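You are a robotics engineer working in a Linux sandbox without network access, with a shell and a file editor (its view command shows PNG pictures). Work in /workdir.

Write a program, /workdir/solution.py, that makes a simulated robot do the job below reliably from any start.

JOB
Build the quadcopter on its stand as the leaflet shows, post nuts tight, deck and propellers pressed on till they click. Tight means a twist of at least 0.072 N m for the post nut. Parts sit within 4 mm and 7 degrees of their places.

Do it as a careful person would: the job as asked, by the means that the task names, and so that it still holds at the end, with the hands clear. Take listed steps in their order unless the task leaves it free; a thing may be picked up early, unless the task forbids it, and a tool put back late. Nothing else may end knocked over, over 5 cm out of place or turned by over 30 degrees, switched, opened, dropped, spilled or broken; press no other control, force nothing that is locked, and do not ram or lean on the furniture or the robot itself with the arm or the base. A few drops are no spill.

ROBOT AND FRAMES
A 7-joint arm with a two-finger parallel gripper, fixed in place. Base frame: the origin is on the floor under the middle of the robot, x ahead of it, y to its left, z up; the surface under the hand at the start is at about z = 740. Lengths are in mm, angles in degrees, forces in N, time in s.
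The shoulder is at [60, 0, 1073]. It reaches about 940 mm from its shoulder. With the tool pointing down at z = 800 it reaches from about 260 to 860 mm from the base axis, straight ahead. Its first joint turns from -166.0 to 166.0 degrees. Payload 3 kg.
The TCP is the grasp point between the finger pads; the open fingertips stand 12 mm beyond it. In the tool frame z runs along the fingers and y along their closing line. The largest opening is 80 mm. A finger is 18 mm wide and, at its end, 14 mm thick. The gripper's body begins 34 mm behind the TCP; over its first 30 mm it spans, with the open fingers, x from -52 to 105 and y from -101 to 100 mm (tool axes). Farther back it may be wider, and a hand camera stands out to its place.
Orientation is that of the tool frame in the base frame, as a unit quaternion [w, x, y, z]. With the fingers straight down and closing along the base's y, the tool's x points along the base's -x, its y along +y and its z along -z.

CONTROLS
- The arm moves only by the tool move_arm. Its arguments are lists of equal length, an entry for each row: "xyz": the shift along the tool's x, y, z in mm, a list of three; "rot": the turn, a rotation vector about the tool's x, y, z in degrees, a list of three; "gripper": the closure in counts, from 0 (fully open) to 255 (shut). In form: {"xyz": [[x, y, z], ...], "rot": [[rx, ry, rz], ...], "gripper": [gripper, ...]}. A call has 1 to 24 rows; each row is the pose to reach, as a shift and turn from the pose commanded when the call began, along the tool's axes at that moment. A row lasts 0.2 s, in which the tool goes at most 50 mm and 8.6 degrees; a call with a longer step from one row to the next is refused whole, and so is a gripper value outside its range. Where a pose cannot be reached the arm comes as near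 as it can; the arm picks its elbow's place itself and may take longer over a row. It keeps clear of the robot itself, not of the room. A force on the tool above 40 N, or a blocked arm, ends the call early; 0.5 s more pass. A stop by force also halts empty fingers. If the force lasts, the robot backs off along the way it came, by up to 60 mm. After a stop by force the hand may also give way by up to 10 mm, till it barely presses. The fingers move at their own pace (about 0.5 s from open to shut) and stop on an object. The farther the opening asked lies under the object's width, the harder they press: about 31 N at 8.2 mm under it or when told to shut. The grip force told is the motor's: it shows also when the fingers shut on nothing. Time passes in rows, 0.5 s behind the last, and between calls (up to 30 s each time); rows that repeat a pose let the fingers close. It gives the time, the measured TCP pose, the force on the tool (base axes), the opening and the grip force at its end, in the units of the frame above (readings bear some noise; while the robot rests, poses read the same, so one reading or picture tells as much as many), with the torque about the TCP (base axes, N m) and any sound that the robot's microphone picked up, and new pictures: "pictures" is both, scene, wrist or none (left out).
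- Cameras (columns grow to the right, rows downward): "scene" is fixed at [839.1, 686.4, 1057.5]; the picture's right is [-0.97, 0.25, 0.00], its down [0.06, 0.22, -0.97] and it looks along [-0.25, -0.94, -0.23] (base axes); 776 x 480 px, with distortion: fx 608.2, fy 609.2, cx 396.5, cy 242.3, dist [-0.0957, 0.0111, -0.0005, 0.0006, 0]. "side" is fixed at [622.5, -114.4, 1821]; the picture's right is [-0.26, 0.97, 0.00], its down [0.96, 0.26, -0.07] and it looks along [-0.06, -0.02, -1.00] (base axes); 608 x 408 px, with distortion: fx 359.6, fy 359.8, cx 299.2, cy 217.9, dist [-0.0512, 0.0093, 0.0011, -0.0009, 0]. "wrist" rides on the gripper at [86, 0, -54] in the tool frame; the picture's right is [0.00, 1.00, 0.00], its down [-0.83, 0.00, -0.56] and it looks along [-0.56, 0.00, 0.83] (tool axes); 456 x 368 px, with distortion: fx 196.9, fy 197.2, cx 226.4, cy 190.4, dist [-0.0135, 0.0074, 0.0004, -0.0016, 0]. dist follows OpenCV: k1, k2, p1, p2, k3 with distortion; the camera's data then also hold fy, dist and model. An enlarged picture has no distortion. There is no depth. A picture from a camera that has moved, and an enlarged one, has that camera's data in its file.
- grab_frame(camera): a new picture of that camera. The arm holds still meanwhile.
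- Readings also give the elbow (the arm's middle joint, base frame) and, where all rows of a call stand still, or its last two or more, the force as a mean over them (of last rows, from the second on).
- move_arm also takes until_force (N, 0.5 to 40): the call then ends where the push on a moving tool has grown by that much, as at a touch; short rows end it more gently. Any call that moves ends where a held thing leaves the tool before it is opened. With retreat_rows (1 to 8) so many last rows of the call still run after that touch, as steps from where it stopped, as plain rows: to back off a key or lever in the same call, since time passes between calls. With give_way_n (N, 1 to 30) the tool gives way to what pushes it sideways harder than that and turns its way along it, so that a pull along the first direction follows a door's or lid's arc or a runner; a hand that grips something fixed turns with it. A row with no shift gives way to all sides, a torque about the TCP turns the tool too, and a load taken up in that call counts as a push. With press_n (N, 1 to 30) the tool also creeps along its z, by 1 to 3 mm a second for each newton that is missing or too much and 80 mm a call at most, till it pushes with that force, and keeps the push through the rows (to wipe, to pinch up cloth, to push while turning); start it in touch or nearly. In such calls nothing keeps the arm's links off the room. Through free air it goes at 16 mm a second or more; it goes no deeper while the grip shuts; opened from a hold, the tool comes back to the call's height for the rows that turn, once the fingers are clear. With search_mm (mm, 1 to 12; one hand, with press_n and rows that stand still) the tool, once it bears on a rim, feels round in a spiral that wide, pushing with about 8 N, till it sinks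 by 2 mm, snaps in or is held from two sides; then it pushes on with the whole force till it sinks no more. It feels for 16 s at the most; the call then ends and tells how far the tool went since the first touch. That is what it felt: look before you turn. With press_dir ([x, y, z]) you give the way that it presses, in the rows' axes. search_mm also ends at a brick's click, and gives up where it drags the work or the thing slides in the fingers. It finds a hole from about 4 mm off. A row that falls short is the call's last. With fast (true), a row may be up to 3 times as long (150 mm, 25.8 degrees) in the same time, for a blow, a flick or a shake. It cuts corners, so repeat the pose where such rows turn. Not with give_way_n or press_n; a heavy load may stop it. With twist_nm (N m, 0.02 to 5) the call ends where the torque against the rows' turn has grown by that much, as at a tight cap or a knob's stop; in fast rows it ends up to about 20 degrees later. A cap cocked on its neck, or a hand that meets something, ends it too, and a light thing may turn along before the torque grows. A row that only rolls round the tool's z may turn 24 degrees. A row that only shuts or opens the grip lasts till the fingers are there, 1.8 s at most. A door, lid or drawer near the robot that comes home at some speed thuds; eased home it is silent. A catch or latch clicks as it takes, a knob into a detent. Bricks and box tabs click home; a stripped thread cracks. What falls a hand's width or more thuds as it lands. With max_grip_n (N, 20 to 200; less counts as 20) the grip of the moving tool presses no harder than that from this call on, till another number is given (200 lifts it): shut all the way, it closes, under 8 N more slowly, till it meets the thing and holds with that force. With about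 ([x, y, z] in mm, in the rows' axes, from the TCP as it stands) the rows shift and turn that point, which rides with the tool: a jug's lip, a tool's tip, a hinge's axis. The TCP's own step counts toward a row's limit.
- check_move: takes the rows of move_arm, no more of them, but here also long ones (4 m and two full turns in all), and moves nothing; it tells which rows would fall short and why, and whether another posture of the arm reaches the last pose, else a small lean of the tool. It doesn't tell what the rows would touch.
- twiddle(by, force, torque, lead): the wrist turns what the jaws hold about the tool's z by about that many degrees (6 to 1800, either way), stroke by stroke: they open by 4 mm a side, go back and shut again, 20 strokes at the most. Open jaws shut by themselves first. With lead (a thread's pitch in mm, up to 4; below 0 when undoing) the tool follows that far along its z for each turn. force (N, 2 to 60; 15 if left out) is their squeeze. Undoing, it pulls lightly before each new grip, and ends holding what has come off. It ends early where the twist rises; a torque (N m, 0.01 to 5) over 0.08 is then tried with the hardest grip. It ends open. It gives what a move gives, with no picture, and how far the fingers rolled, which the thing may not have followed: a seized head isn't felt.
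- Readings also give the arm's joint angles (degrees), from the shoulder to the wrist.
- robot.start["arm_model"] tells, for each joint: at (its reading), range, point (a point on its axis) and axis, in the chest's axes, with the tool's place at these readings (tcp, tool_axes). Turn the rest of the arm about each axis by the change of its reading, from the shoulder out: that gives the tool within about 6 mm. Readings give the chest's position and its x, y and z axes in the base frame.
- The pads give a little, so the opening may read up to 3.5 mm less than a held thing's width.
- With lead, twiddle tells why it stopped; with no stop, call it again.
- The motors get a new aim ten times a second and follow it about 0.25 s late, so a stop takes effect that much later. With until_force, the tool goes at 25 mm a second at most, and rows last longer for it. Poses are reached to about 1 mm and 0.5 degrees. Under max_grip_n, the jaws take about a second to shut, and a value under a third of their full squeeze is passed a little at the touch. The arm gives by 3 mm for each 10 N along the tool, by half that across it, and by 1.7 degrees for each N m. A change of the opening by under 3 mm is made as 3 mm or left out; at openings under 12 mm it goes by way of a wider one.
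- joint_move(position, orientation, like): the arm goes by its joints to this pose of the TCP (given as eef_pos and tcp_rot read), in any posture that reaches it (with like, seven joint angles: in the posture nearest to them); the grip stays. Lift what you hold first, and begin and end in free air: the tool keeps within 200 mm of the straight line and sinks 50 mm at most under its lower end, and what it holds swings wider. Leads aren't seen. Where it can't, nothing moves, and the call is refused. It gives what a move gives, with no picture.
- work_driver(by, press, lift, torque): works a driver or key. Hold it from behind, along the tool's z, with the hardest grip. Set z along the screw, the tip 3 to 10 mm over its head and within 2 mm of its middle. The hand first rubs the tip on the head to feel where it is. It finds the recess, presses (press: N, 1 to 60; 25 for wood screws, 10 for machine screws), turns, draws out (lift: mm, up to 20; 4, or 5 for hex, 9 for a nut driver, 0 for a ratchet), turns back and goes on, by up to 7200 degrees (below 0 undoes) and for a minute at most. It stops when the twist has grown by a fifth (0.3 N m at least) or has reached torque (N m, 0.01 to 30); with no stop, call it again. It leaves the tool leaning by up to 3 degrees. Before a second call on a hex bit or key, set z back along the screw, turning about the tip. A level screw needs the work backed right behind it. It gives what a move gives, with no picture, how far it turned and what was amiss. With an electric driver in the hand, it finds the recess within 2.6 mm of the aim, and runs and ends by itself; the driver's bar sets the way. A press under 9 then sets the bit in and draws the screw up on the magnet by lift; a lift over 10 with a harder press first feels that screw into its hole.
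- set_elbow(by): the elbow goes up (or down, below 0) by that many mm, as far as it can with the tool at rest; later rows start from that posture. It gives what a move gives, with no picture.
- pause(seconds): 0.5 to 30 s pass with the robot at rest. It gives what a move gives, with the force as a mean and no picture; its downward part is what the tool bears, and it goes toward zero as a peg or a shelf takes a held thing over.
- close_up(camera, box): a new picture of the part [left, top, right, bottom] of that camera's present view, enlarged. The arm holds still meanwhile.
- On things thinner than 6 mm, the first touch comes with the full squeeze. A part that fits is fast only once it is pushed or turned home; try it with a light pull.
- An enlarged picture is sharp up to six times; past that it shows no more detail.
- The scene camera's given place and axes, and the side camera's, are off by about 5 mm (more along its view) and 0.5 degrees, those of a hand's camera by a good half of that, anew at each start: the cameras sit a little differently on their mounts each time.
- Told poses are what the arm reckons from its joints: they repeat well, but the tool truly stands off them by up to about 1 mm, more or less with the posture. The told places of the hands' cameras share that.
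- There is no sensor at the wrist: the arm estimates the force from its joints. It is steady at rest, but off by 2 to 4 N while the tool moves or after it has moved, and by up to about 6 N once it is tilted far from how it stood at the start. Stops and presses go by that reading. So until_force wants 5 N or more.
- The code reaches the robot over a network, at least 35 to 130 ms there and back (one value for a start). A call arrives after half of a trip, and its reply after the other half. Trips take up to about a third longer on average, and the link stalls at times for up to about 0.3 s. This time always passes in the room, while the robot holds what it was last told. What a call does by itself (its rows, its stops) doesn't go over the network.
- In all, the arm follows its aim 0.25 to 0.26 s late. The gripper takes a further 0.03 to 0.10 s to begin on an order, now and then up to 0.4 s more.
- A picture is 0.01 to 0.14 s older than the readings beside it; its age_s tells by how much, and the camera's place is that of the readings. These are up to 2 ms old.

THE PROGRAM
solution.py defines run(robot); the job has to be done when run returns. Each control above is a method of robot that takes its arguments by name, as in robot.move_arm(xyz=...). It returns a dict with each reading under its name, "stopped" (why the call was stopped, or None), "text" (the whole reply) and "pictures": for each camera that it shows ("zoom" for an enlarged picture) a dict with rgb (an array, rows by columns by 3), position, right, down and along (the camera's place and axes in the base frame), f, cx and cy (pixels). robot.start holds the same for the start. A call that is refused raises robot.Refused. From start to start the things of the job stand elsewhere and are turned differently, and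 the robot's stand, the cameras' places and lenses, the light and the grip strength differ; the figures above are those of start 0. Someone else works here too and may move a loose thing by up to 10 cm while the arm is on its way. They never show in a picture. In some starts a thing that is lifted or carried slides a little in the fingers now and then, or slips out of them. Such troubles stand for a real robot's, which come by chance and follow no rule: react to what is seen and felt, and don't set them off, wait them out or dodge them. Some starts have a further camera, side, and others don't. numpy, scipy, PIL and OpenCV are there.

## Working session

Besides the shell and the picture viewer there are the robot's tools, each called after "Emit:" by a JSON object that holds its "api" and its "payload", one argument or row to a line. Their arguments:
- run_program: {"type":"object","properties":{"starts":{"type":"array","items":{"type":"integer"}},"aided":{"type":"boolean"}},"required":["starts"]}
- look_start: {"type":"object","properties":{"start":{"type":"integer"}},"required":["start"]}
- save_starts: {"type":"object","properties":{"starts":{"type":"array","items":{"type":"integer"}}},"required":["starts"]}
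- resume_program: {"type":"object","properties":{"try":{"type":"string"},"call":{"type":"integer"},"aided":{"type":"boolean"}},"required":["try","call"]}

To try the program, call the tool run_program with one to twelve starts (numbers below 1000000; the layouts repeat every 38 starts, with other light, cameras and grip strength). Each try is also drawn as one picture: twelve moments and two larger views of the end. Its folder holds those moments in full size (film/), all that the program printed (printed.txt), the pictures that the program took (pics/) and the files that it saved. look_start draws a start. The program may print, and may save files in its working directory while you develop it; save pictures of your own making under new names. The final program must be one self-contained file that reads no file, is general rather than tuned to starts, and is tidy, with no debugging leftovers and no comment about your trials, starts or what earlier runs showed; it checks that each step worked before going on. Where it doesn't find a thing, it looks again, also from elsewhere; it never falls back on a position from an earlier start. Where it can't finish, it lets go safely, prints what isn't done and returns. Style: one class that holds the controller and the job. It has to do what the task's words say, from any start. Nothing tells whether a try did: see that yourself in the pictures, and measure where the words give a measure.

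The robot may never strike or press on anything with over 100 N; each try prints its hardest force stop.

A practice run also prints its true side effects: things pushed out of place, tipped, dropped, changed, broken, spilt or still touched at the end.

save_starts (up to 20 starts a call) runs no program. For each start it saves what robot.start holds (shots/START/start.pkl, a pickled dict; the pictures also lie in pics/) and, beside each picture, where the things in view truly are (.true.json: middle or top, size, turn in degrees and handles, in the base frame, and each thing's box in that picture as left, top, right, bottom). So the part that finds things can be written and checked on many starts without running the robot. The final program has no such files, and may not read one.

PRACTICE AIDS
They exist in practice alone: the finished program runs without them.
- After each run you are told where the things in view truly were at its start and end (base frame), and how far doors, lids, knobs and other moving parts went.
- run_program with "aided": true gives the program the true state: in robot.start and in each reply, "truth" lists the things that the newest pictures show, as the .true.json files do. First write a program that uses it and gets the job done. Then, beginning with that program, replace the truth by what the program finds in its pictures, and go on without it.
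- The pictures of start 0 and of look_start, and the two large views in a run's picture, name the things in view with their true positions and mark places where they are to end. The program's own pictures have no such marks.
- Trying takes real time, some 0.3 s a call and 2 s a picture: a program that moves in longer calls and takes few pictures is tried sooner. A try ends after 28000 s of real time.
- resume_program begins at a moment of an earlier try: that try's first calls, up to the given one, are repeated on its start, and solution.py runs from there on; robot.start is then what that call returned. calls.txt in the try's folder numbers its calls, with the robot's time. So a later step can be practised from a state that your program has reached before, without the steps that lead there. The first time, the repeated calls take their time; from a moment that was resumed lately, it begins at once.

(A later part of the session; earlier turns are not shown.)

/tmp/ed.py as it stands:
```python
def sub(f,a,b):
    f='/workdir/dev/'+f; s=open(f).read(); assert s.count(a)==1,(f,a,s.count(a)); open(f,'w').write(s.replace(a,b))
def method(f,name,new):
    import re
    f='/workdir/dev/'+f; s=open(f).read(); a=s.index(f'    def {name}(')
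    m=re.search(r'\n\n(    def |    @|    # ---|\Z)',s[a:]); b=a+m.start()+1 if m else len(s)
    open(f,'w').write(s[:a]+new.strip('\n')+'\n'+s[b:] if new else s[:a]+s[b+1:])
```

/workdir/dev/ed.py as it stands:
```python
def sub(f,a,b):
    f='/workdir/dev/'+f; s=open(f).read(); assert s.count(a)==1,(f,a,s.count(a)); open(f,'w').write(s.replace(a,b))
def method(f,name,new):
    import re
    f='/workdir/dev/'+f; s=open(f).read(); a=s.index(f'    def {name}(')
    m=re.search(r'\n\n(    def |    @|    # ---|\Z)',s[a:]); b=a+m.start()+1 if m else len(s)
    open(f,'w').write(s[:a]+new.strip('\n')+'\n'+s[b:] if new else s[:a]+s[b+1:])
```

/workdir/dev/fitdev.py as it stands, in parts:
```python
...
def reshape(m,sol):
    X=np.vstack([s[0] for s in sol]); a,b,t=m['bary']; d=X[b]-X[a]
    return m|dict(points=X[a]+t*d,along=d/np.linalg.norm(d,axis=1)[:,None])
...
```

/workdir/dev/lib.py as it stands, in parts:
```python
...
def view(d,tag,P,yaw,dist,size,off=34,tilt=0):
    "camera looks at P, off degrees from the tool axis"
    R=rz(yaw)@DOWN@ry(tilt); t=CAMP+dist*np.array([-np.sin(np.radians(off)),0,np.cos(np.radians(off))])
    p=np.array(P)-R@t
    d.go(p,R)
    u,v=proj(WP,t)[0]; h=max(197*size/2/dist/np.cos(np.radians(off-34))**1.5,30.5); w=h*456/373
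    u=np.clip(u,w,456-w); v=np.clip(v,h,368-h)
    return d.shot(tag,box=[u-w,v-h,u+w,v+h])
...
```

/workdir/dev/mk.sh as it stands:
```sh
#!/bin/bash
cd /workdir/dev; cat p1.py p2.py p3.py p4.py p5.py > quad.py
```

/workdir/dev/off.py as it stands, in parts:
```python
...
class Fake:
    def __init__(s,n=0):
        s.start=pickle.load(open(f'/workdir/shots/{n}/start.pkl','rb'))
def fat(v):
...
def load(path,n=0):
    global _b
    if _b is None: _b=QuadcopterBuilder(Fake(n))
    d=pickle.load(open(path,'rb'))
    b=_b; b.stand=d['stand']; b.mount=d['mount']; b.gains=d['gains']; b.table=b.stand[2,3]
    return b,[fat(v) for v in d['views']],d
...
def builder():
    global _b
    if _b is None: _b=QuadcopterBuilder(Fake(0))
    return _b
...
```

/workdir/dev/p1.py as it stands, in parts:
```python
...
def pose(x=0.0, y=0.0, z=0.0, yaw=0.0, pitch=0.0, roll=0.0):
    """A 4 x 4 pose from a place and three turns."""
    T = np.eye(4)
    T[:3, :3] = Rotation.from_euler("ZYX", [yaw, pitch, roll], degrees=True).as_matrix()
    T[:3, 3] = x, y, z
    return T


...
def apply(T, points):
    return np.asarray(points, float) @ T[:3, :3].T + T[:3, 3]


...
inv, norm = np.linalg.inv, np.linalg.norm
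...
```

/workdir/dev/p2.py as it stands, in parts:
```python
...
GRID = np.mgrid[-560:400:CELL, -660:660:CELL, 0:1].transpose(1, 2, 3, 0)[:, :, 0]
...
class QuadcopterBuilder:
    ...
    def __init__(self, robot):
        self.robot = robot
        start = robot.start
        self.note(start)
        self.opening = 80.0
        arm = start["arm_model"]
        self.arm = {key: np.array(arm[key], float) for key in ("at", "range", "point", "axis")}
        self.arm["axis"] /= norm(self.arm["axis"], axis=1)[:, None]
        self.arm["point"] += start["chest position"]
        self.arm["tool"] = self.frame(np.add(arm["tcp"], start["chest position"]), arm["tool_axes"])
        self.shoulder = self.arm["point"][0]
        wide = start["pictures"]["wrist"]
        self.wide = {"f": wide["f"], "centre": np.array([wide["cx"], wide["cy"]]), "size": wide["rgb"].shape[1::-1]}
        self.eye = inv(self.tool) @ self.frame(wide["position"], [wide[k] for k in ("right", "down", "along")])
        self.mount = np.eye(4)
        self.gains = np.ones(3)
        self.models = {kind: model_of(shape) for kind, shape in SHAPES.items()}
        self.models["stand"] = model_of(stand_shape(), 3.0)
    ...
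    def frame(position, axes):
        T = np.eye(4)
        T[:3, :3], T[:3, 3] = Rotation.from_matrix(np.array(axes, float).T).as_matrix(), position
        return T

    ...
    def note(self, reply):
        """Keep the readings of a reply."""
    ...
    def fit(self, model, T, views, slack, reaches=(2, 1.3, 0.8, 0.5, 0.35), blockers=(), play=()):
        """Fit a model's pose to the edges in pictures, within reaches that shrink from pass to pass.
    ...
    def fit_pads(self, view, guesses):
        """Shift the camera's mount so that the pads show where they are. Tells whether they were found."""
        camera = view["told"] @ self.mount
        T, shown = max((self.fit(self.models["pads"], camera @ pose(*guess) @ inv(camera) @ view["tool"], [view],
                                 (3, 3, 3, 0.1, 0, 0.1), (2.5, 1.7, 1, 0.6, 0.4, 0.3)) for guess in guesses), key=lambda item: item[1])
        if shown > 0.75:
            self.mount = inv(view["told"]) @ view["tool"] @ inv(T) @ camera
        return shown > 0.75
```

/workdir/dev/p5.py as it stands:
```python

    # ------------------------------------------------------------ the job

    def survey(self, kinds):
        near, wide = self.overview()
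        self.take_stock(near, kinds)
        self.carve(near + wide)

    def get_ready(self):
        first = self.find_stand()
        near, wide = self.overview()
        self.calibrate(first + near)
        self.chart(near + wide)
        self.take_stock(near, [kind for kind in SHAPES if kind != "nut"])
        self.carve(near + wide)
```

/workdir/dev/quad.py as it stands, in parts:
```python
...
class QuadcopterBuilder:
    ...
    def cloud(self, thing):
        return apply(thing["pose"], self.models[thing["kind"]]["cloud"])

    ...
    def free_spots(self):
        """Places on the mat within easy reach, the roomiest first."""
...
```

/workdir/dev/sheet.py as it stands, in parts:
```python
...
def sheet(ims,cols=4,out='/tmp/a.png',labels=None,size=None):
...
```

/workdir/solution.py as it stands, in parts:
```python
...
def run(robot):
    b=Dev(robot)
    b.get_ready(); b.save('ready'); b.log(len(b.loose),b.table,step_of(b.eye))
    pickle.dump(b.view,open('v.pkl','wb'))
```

```bash
cd /workdir/dev; sed -i 's/(3, 3, 3, 0.1, 0, 0.1), (2.5/(3, 3, 3, 0.6, 0, 0.6), (2.5/; s/shown > 0.75:\n            self.mount/X/' p2.py; ./py - <<'E'
from ed import *
sub('p2.py','''        if shown > 0.75:
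            self.mount = inv(view["told"]) @ view["tool"] @ inv(T) @ camera
        return shown > 0.75''','''        if shown > 0.8:
            self.mount = inv(view["told"]) @ view["tool"] @ inv(T) @ camera
        return shown > 0.8''')
E
./mk.sh; cat >> off.py <<'E'
def restore(run,tag):
    b=builder(); b.__dict__.update(pickle.load(open(f'/workdir/runs/{run}/state_{tag}.pkl','rb')))
    n=int(run.split('start')[1])
    try:
        s=pickle.load(open(f'/workdir/shots/{n}/start.pkl','rb')); arm=s['arm_model']
        b.arm={k:np.array(arm[k],float) for k in ('at','range','point','axis')}; b.arm['axis']/=norm(b.arm['axis'],axis=1)[:,None]; b.arm['point']+=s['chest position']
        b.arm['tool']=b.frame(np.add(arm['tcp'],s['chest position']),arm['tool_axes']); b.shoulder=b.arm['point'][0]; b.note(s)
    except FileNotFoundError: pass
    return b
def plan_view(b,s=0.7,extra=()):
    im=np.full((int(800*s),int(1240*s),3),40,np.uint8)
    def px(P): q=apply(inv(b.stand),P); return np.c_[(q[:,1]+620)*s,(q[:,0]+480)*s].astype(int)
    for key,col in (('table',(110,90,50)),('mat',(70,90,110))):
        for p in px(apply(b.stand,GRID[b.regions[key]])): cv2.circle(im,tuple(p),2,col,-1)
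    S=b.scenery[np.argsort(b.scenery[:,2])]
    for p,c in zip(px(S),cv2.applyColorMap(np.clip((S[:,2]-740)*3.5,0,255).astype(np.uint8),cv2.COLORMAP_TURBO)[:,0,::-1]): cv2.circle(im,tuple(p),1,c.tolist(),-1)
    for t in b.loose+b.built+[{'kind':'stand','pose':b.stand}]:
        for p in px(b.cloud(t)): cv2.circle(im,tuple(p),0,(0,255,0),-1)
        p=px(t['pose'][None,:3,3])[0]; cv2.putText(im,t['kind'][:3],(p[0]+6,p[1]-6),0,.4,(255,255,255),1)
    for p in px(np.array(extra).reshape(-1,3)): cv2.circle(im,tuple(p),3,(255,0,255),-1)
    c=px(b.shoulder[None])[0]
    for r in (295,790): cv2.circle(im,tuple(c),int(r*s),(200,200,200),1)
    return im
E
./py - <<'E'
from off import *
np.set_printoptions(precision=2,suppress=True)
b=builder()
for n in (0,1,8,10):
    v=pickle.load(open(f'../runs/013_start{n}/v.pkl','rb')); v['width']=200
    b.mount=np.eye(4); cam=v['told']
    R=[b.fit(b.models['pads'],cam@pose(*g)@inv(cam)@v['tool'],[v],(3,3,3,.6,0,.6),(2.5,1.7,1,.6,.4,.3)) for g in itertools.product((-5,-2.5,0,2.5,5),(-5,-2.5,0,2.5,5),(-8,-4,0,4,8))]
    T,sh=max(R,key=lambda r:r[1]); far=[r[1] for r in R if norm(r[0][:3,3]-T[:3,3])>1]
    print(n,round(sh,2),'hits',len(R)-len(far),'runner-up',round(max(far),2))
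ims=[]
for n in (0,1,3,6):
    b=restore(f'013_start{n}','ready'); ims.append(plan_view(b,extra=b.free_spots()))
sheet(ims,2)
E
```

```text
0 0.98 hits 9 runner-up 0.71
1 0.97 hits 13 runner-up 0.6
8 0.96 hits 13 runner-up 0.75
10 0.96 hits 11 runner-up 0.77
```

View /tmp/a.png

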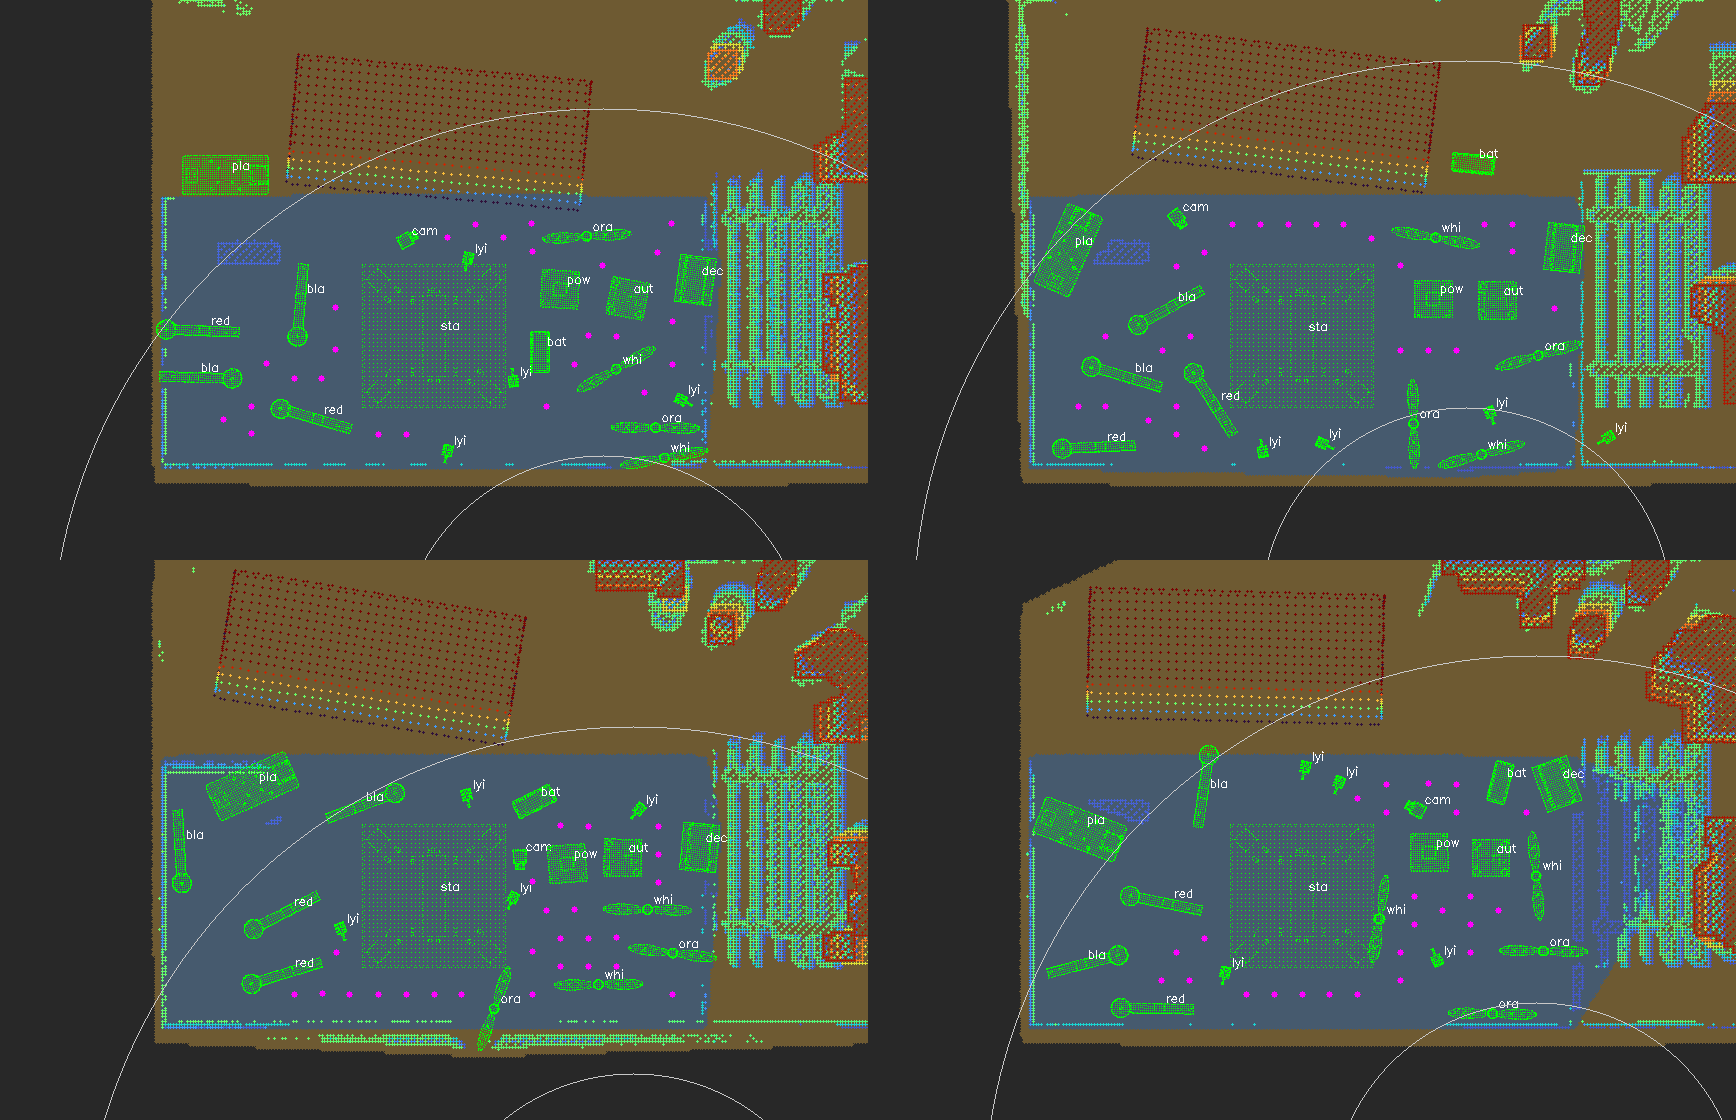

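```bash
cd /workdir; wc -l dev/*.py; cat dev/mk.sh; cat dev/p1.py
```

```text
    46 dev/ba.py
    89 dev/devrun.py
    37 dev/dims.py
     7 dev/ed.py
    87 dev/fitdev.py
   131 dev/geo.py
    94 dev/lib.py
    89 dev/off.py
    12 dev/ov.py
   317 dev/p1.py
   553 dev/p2.py
   101 dev/p3.py
   305 dev/p4.py
    15 dev/p5.py
  1291 dev/quad.py
    12 dev/shapes.py
    14 dev/sheet.py
  3200 total
#!/bin/bash
cd /workdir/dev; cat p1.py p2.py p3.py p4.py p5.py > quad.py
"""Builds the quadcopter on its stand, step by step as the leaflet shows.

The hand camera finds the parts by colour and measures them by fitting the edges of
simple solid models to enlarged pictures. Lengths are in mm, angles in degrees.
"""
import itertools

import cv2
import numpy as np
from scipy.spatial import ConvexHull, cKDTree
from scipy.spatial.transform import Rotation


# ---------------------------------------------------------------- poses

def pose(x=0.0, y=0.0, z=0.0, yaw=0.0, pitch=0.0, roll=0.0):
    """A 4 x 4 pose from a place and three turns."""
    T = np.eye(4)
    T[:3, :3] = Rotation.from_euler("ZYX", [yaw, pitch, roll], degrees=True).as_matrix()
    T[:3, 3] = x, y, z
    return T


def nudge(step):
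    """A pose from a shift and a rotation vector."""
    T = np.eye(4)
    T[:3, :3] = cv2.Rodrigues(np.radians(np.asarray(step[3:6], float)))[0]
    T[:3, 3] = step[:3]
    return T


def step_of(T):
    """The shift and rotation vector of a pose."""
    return np.r_[T[:3, 3], Rotation.from_matrix(T[:3, :3]).as_rotvec(degrees=True)]


def raised(T, height):
    return pose(z=height) @ T


def apply(T, points):
    return np.asarray(points, float) @ T[:3, :3].T + T[:3, 3]


def yaw_of(T):
    """The heading of a pose, read from its y axis."""
    return np.degrees(np.arctan2(-T[0, 1], T[1, 1]))


def slant_of(direction):
    """The angle between a direction and the vertical."""
    return np.degrees(np.arctan2(np.hypot(direction[0], direction[1]), abs(direction[2])))


def wrap(angle):
    return (angle + 180.0) % 360.0 - 180.0


def project(view, points):
    """Pixels of points that are given in the camera's axes."""
    return points[..., :2] / np.maximum(points[..., 2:], 1.0) * view["f"] + view["centre"]


inv, norm = np.linalg.inv, np.linalg.norm


# ---------------------------------------------------------------- shapes: lists of (corners, colour) of convex solids

def prism(outline, z0, z1, colour):
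    return [(np.array([(x, y, z) for x, y in outline for z in (z0, z1)], float), colour)]


def box(x0, x1, y0, y1, z0, z1, colour):
    return prism([(x0, y0), (x1, y0), (x1, y1), (x0, y1)], z0, z1, colour)


def slab(half_x, half_y, z0, z1, colour, x=0.0, y=0.0):
    return box(x - half_x, x + half_x, y - half_y, y + half_y, z0, z1, colour)


def lathe(profile, colour, x=0.0, y=0.0):
    """A round solid from (radius, z) pairs."""
    turn = np.radians(np.arange(0, 360, 18))
    return [(np.array([(x + r * np.cos(a), y + r * np.sin(a), z) for r, z in profile for a in turn]), colour)]


def disc(radius, z, colour, x=0.0, y=0.0):
    """A flat round mark, such as the mouth of a hole."""
    return lathe([(radius, z), (radius, z + 0.04)], colour, x, y)


def bar(section, half_length, colour):
    """A bar along y from its (x, z) section."""
    return [(np.array([(x, y, z) for x, z in section for y in (-half_length, half_length)], float), colour)]


def guide(gap, thickness, half_length, z0, z1, colour):
    """An upright wall at x = gap whose top flares outward."""
    far, knee = gap + thickness, z1 - 3.2
    return (bar([(gap, z0), (far, z0), (far, knee), (gap, knee)], half_length, colour)
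            + bar([(gap, knee), (far, knee), (gap + 1.9 + min(thickness, 3), z1), (gap + 1.9, z1)],
                  half_length, colour))


def rounded(half_x, half_y, z0, z1, radius, colour, all_round=True):
    """A box with round upright edges, or with all edges round."""
    turn = np.radians(np.arange(0, 91, 22.5))
    points = []
    for lean in turn if all_round else [0.0]:
        r, drop = radius * np.cos(lean), radius * (1 - np.sin(lean)) * all_round
        points += [(sx * (half_x - radius + r * np.cos(a)), sy * (half_y - radius + r * np.sin(a)), z)
                   for a in turn for sx in (-1, 1) for sy in (-1, 1) for z in (z0 + drop, z1 - drop)]
    return [(np.unique(np.round(points, 6), axis=0), colour)]


def moved(T, solids):
    return [(apply(T, points), colour) for points, colour in solids]


def around(yaws, solids):
    return [solid for yaw in yaws for solid in moved(pose(yaw=yaw), solids)]


ENDS, SIDES, QUARTERS = (0, 180), (90, 270), (0, 90, 180, 270)


def stand_shape():
    shape = slab(101.7, 101.7, 0, 7, "wood") + slab(57.8, 16.8, 7, 19, "wood")
    cradle = {colour: slab(11.7, 11.7, 7, 22, colour, x=113.2)
              + moved(pose(x=84), around(SIDES, guide(7.8, 3, 4.9, 7, 28.5, colour))) for colour in ("red", "grey")}
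    shape += around((45, 315), cradle["red"]) + around((135, 225), cradle["grey"])
    shape += around(ENDS, guide(62.4, 3, 7.9, 7, 26, "wood"))
    return shape + around(ENDS, moved(pose(x=52), around(SIDES, guide(28.6, 3, 4.9, 7, 26, "wood"))))


def plate_shape():
    pocket = around(ENDS, guide(9.9, 1.9, 13.5, 3, 9, "teal")) + around(SIDES, guide(9.9, 1.9, 9.9, 3, 11.2, "teal"))
    return (rounded(61.85, 27.9, 0, 3, 5, "black", False) + moved(pose(x=48), pocket)
            + slab(8, 9.95, 3, 4.5, "green", x=-48.1) + slab(4, 4, 4.5, 5.1, "black", x=-48.1)
            + around(QUARTERS, lathe([(2.05, 3), (2.05, 18), (1.1, 19.2)], None, 20, 20)
                     + lathe([(1.45, 3), (1.45, 6.8), (0.85, 7.8)], None, 10, 10)))


def arm_shape(colour):
    return (box(-49.3, 54.8, -6.95, 6.95, 0, 4.1, "black") + disc(1.95, 4.1, None, -44.1) + disc(2.35, 4.1, None, -29.9)
            + slab(7, 7.1, 0, 6.1, colour) + lathe([(14, 0), (14, 4.1)], "black", 54.9)
            + lathe([(13.6, 6), (13.6, 20.3), (12.35, 21.8)], colour, 54.9)
            + lathe([(1.95, 21.8), (1.95, 29.3), (1, 30.8)], None, 54.9))


def power_shape():
    return (slab(26.95, 26.95, 0, 2.9, "blue") + slab(9, 9, 2.9, 4.7, None)
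            + around(QUARTERS, disc(4.3, 2.9, None, 20, 20) + disc(2.4, 2.9, None, 20, 20)))


def autopilot_shape():
    return (slab(26.9, 26.9, 0, 3, "green") + slab(7, 7, 3, 4, "black", x=-6) + box(-26, -19, -12, 12, 3, 6.1, "white")
            + prism([(25.2, 0), (12.8, 11.4), (12.8, -11.4)], 3, 3.04, "white") + box(3.8, 12.8, -4.2, 4.2, 3, 3.04, "white")
            + around(QUARTERS, lathe([(4.55, 3), (4.55, 6.75)], "black", 20, 20) + disc(2.4, 6.75, None, 20, 20)))


def deck_shape():
    return (slab(33.8, 25.95, 0, 3.5, "teal") + around(QUARTERS, disc(2.6, 3.5, None, 20, 20))
            + around(ENDS, guide(30.3, 1.4, 16.4, 3.5, 15.6, "teal"))
            + around(SIDES, guide(13.5, 1.4, 31, 3.5, 15.6, "teal")))


def nut_shape():
    return (lathe([(6.5, 0), (7, 0.5), (7, 15.4), (6.5, 15.9)], "brass") + moved(pose(roll=180), disc(2, 0, None))
            + lathe([(1.8, 15.9), (1.8, 26.8), (0.8, 28.1)], "steel"))


def camera_shape():
    return (rounded(9.55, 9.55, 0, 21.9, 1.5, "white")
            + moved(pose(z=14.4, pitch=90), lathe([(6.4, 9.5), (6.4, 17.5), (5.4, 18.5)], "black")))


def battery_shape():
    return rounded(29.7, 13.1, 0, 25.9, 2.5, "brass") + slab(25.9, 9.9, 25.9, 25.94, "label")


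def propeller_shape(colour, hand):
    sections = [[(r, side * half, 6.1 + hand * side * half * twist + face) for side in (-1, 1) for face in (-0.4, 0.4)]
                for r, half, twist in [(6.5, 3.3, 0.45), (20, 6.1, 0.55), (35, 7.7, 0.42), (48, 6.9, 0.3),
                                       (57, 5.2, 0.22), (63.3, 1.8, 0.16)]]
    blade = [(np.array(a + b), colour) for a, b in zip(sections, sections[1:])]
    return lathe([(7, 0), (7, 11.4), (5.7, 13.6)], colour) + around(ENDS, blade)


def finger_shape(opening):
    """Both fingers, in the tool's axes."""
    finger = (bar([(0, -6), (14, -6), (14, 12), (0, 12)], 9, None)
              + bar([(7, -6), (14, -6), (26, -24), (26, -34), (15, -34), (15, -20)], 10.5, None))
    return around(SIDES, moved(pose(x=opening / 2), finger))


def pads_model():
    """The crisp edges of the black pads on the wide open fingers, in the tool's axes."""
    edges = edges_of(around(ENDS, box(-8.74, 8.74, 40, 49.39, -4.63, 10.6, None)), 0.5)
    x, y = edges["points"][:, 0], np.abs(edges["points"][:, 1])
    crisp = (y > 42) & ((x > 8.7) | (y < 46.5))
    return {**{key: values[crisp] for key, values in edges.items()}, "hulls": []}


def crossing(planes, points, rays, margin=0.0):
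    """Where rays from points enter and leave a convex solid that is grown by a margin."""
    rate = rays @ planes[:, :3].T
    t = (margin - points @ planes[:, :3].T - planes[:, 3]) / np.where(np.abs(rate) < 1e-9, 1e-9, rate)
    return np.where(rate <= -1e-9, t, -1e9).max(1), np.where(rate > -1e-9, t, 1e9).min(1)


def planes_of(solids):
    return [np.unique(np.round(ConvexHull(points).equations, 5), axis=0) for points, _ in solids]


def hidden(hulls, points, eye, margin):
    """Which points an eye cannot see behind some solids."""
    covered = np.zeros(len(points), bool)
    for planes in hulls:
        enter, leave = crossing(planes, points, eye - points, margin)
        covered |= np.maximum(enter, 0) < np.minimum(leave, 1)
    return covered


def edges_of(solids, spacing):
    """Points along the edges of a shape, with the edges' directions and their two faces. Flush seams are left out."""
    hulls, kept = planes_of(solids), []
    for points, colour in solids:
        hull, rows = ConvexHull(points), []
        mark = np.ptp(points, axis=0).min() < 0.1
        for i, (corners, neighbours) in enumerate(zip(hull.simplices, hull.neighbors)):
            for k, j in enumerate(neighbours):
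                n1, n2 = hull.equations[i, :3], hull.equations[j, :3]
                a, b = points[np.delete(corners, k)]
                length = norm(b - a)
                if j < i or n1 @ n2 > 0.9999 or length < 0.2:
                    continue
                count = max(1, round(length / spacing))
                rows += [[*(a + t * (b - a)), *((b - a) / length), *n1, *n2, length / count / spacing / (1 + mark)]
                         for t in (np.arange(count) + 0.5) / count]
        rows = np.array(rows)
        for planes, (other, shade) in zip(hulls, solids):
            for a, b in ((6, 9), (9, 6)) if other is not points and shade == colour else ():
                beyond = rows[:, :3] + 0.25 * rows[:, a:a + 3]
                under, over = ((beyond + lift * rows[:, b:b + 3]) @ planes[:, :3].T + planes[:, 3] for lift in (-0.2, 0.3))
                rows = rows[(under.max(1) > 0) | (over.max(1) < 0)]
        kept.append(rows)
    rows = np.vstack(kept)
    return {"points": rows[:, :3], "along": rows[:, 3:6], "n1": rows[:, 6:9], "n2": rows[:, 9:12], "weight": rows[:, 12]}


def skin_of(solids, cell):
    """A shape from above, on a grid: its top points, their colours, and a ring of points just outside it."""
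    corners = np.vstack([points for points, _ in solids])
    xs, ys = (np.arange(corners[:, k].min() - 4.5 * cell, corners[:, k].max() + 5 * cell, cell) for k in (0, 1))
    grid = np.array([(x, y, 0.0) for x in xs for y in ys])
    top, colours = np.full(len(grid), -1e9), np.full(len(grid), None)
    for planes, (_, colour) in zip(planes_of(solids), solids):
        enter, leave = crossing(planes, grid, np.array([[0.0, 0.0, 1.0]]))
        over = (enter < leave) & (leave > top - 0.01)
        top[over], colours[over] = leave[over], colour
    inside = top > -1e9
    away = cv2.distanceTransform((~inside).reshape(len(xs), -1).astype(np.uint8), cv2.DIST_L2, 3).ravel()
    grid[:, 2] = np.where(inside, top, np.median(top[inside]))
    return grid[inside], colours[inside], grid[(away > 1.8) & (away < 3.2)]


def model_of(solids, spacing=1.5):
    """All that the vision and the tests for room need to know of a shape."""
    model = edges_of(solids, spacing)
    thick = [solid for solid in solids if np.ptp(solid[0], axis=0).min() > 0.1]
    cloud = np.vstack([skin_of(thick, 2 * spacing)[0], model["points"]])
    cloud = cloud[np.unique(np.floor(cloud / (1.5 * spacing)), axis=0, return_index=True)[1]]
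    corners = np.vstack([points for points, _ in solids])
    return {**model, "solids": solids, "hulls": planes_of(thick), "cloud": cloud,
            "corners": corners, "middle": (corners.min(0) + corners.max(0)) / 2}


def pattern_of(solids, cell):
    """Points at which a shape shows its colours from above, and points beside it that should not show them."""
    points, colours, ring = skin_of(solids, cell)
    names = sorted({c for c in colours if c}, key=lambda name: -np.sum(colours == name))
    groups = {name: points[colours == name] for name in names}
    weights = np.array([len(group) for group in groups.values()]) ** 0.5
    others = np.vstack([ring, points[colours != names[0]]])
    depth = norm(groups[names[0]][:, None, :2] - others[None, :, :2], axis=2).min(1)
    mixed = np.random.default_rng(0).permutation
    return {"groups": {name: mixed(group)[:70] for name, group in groups.items()}, "weights": weights / weights.sum(),
            "ring": mixed(ring)[:70], "anchor": groups[names[0]][depth.argmax()], "cell": cell,
            "middle": (points.min(0) + points.max(0)) / 2}


def span_of(image, least=300):
    """The convex outline of the large patches of a map, filled."""
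    _, labels, stats, _ = cv2.connectedComponentsWithStats(image.astype(np.uint8))
    cells = np.argwhere(image & (stats[labels, cv2.CC_STAT_AREA] > least))[:, ::-1]
    span = np.zeros(image.shape, np.uint8)
    if len(cells):
        cv2.fillConvexPoly(span, cv2.convexHull(cells.astype(np.int32)), 1)
    return span > 0


def grown(image, cells):
    """A map grown, or shrunk, by some cells."""
    change = cv2.dilate if cells > 0 else cv2.erode
    return change(image.astype(np.uint8), np.ones((2 * abs(cells) + 1,) * 2, np.uint8)) > 0


def grips(width, tips, xs=(0,), yaws=ENDS, leans=(0,)):
    """Ways to hold a part, as (tool pose in its axes, width), with the fingers' lowest corner at the height of a tip."""
    ways = []
    for lean, tip, x, yaw in itertools.product(leans, tips, xs, yaws):
        T = pose(yaw=yaw, pitch=lean) @ pose(pitch=180)
        T[:2, 3] = (x, 0) - apply(T, (np.clip(-0.3 * lean, -9, 9), 0, 12))[:2]
        T[2, 3] = tip - apply(T, (-9 * np.sign(lean), 0, 12))[2]
        ways.append((T, width))
    return ways
```

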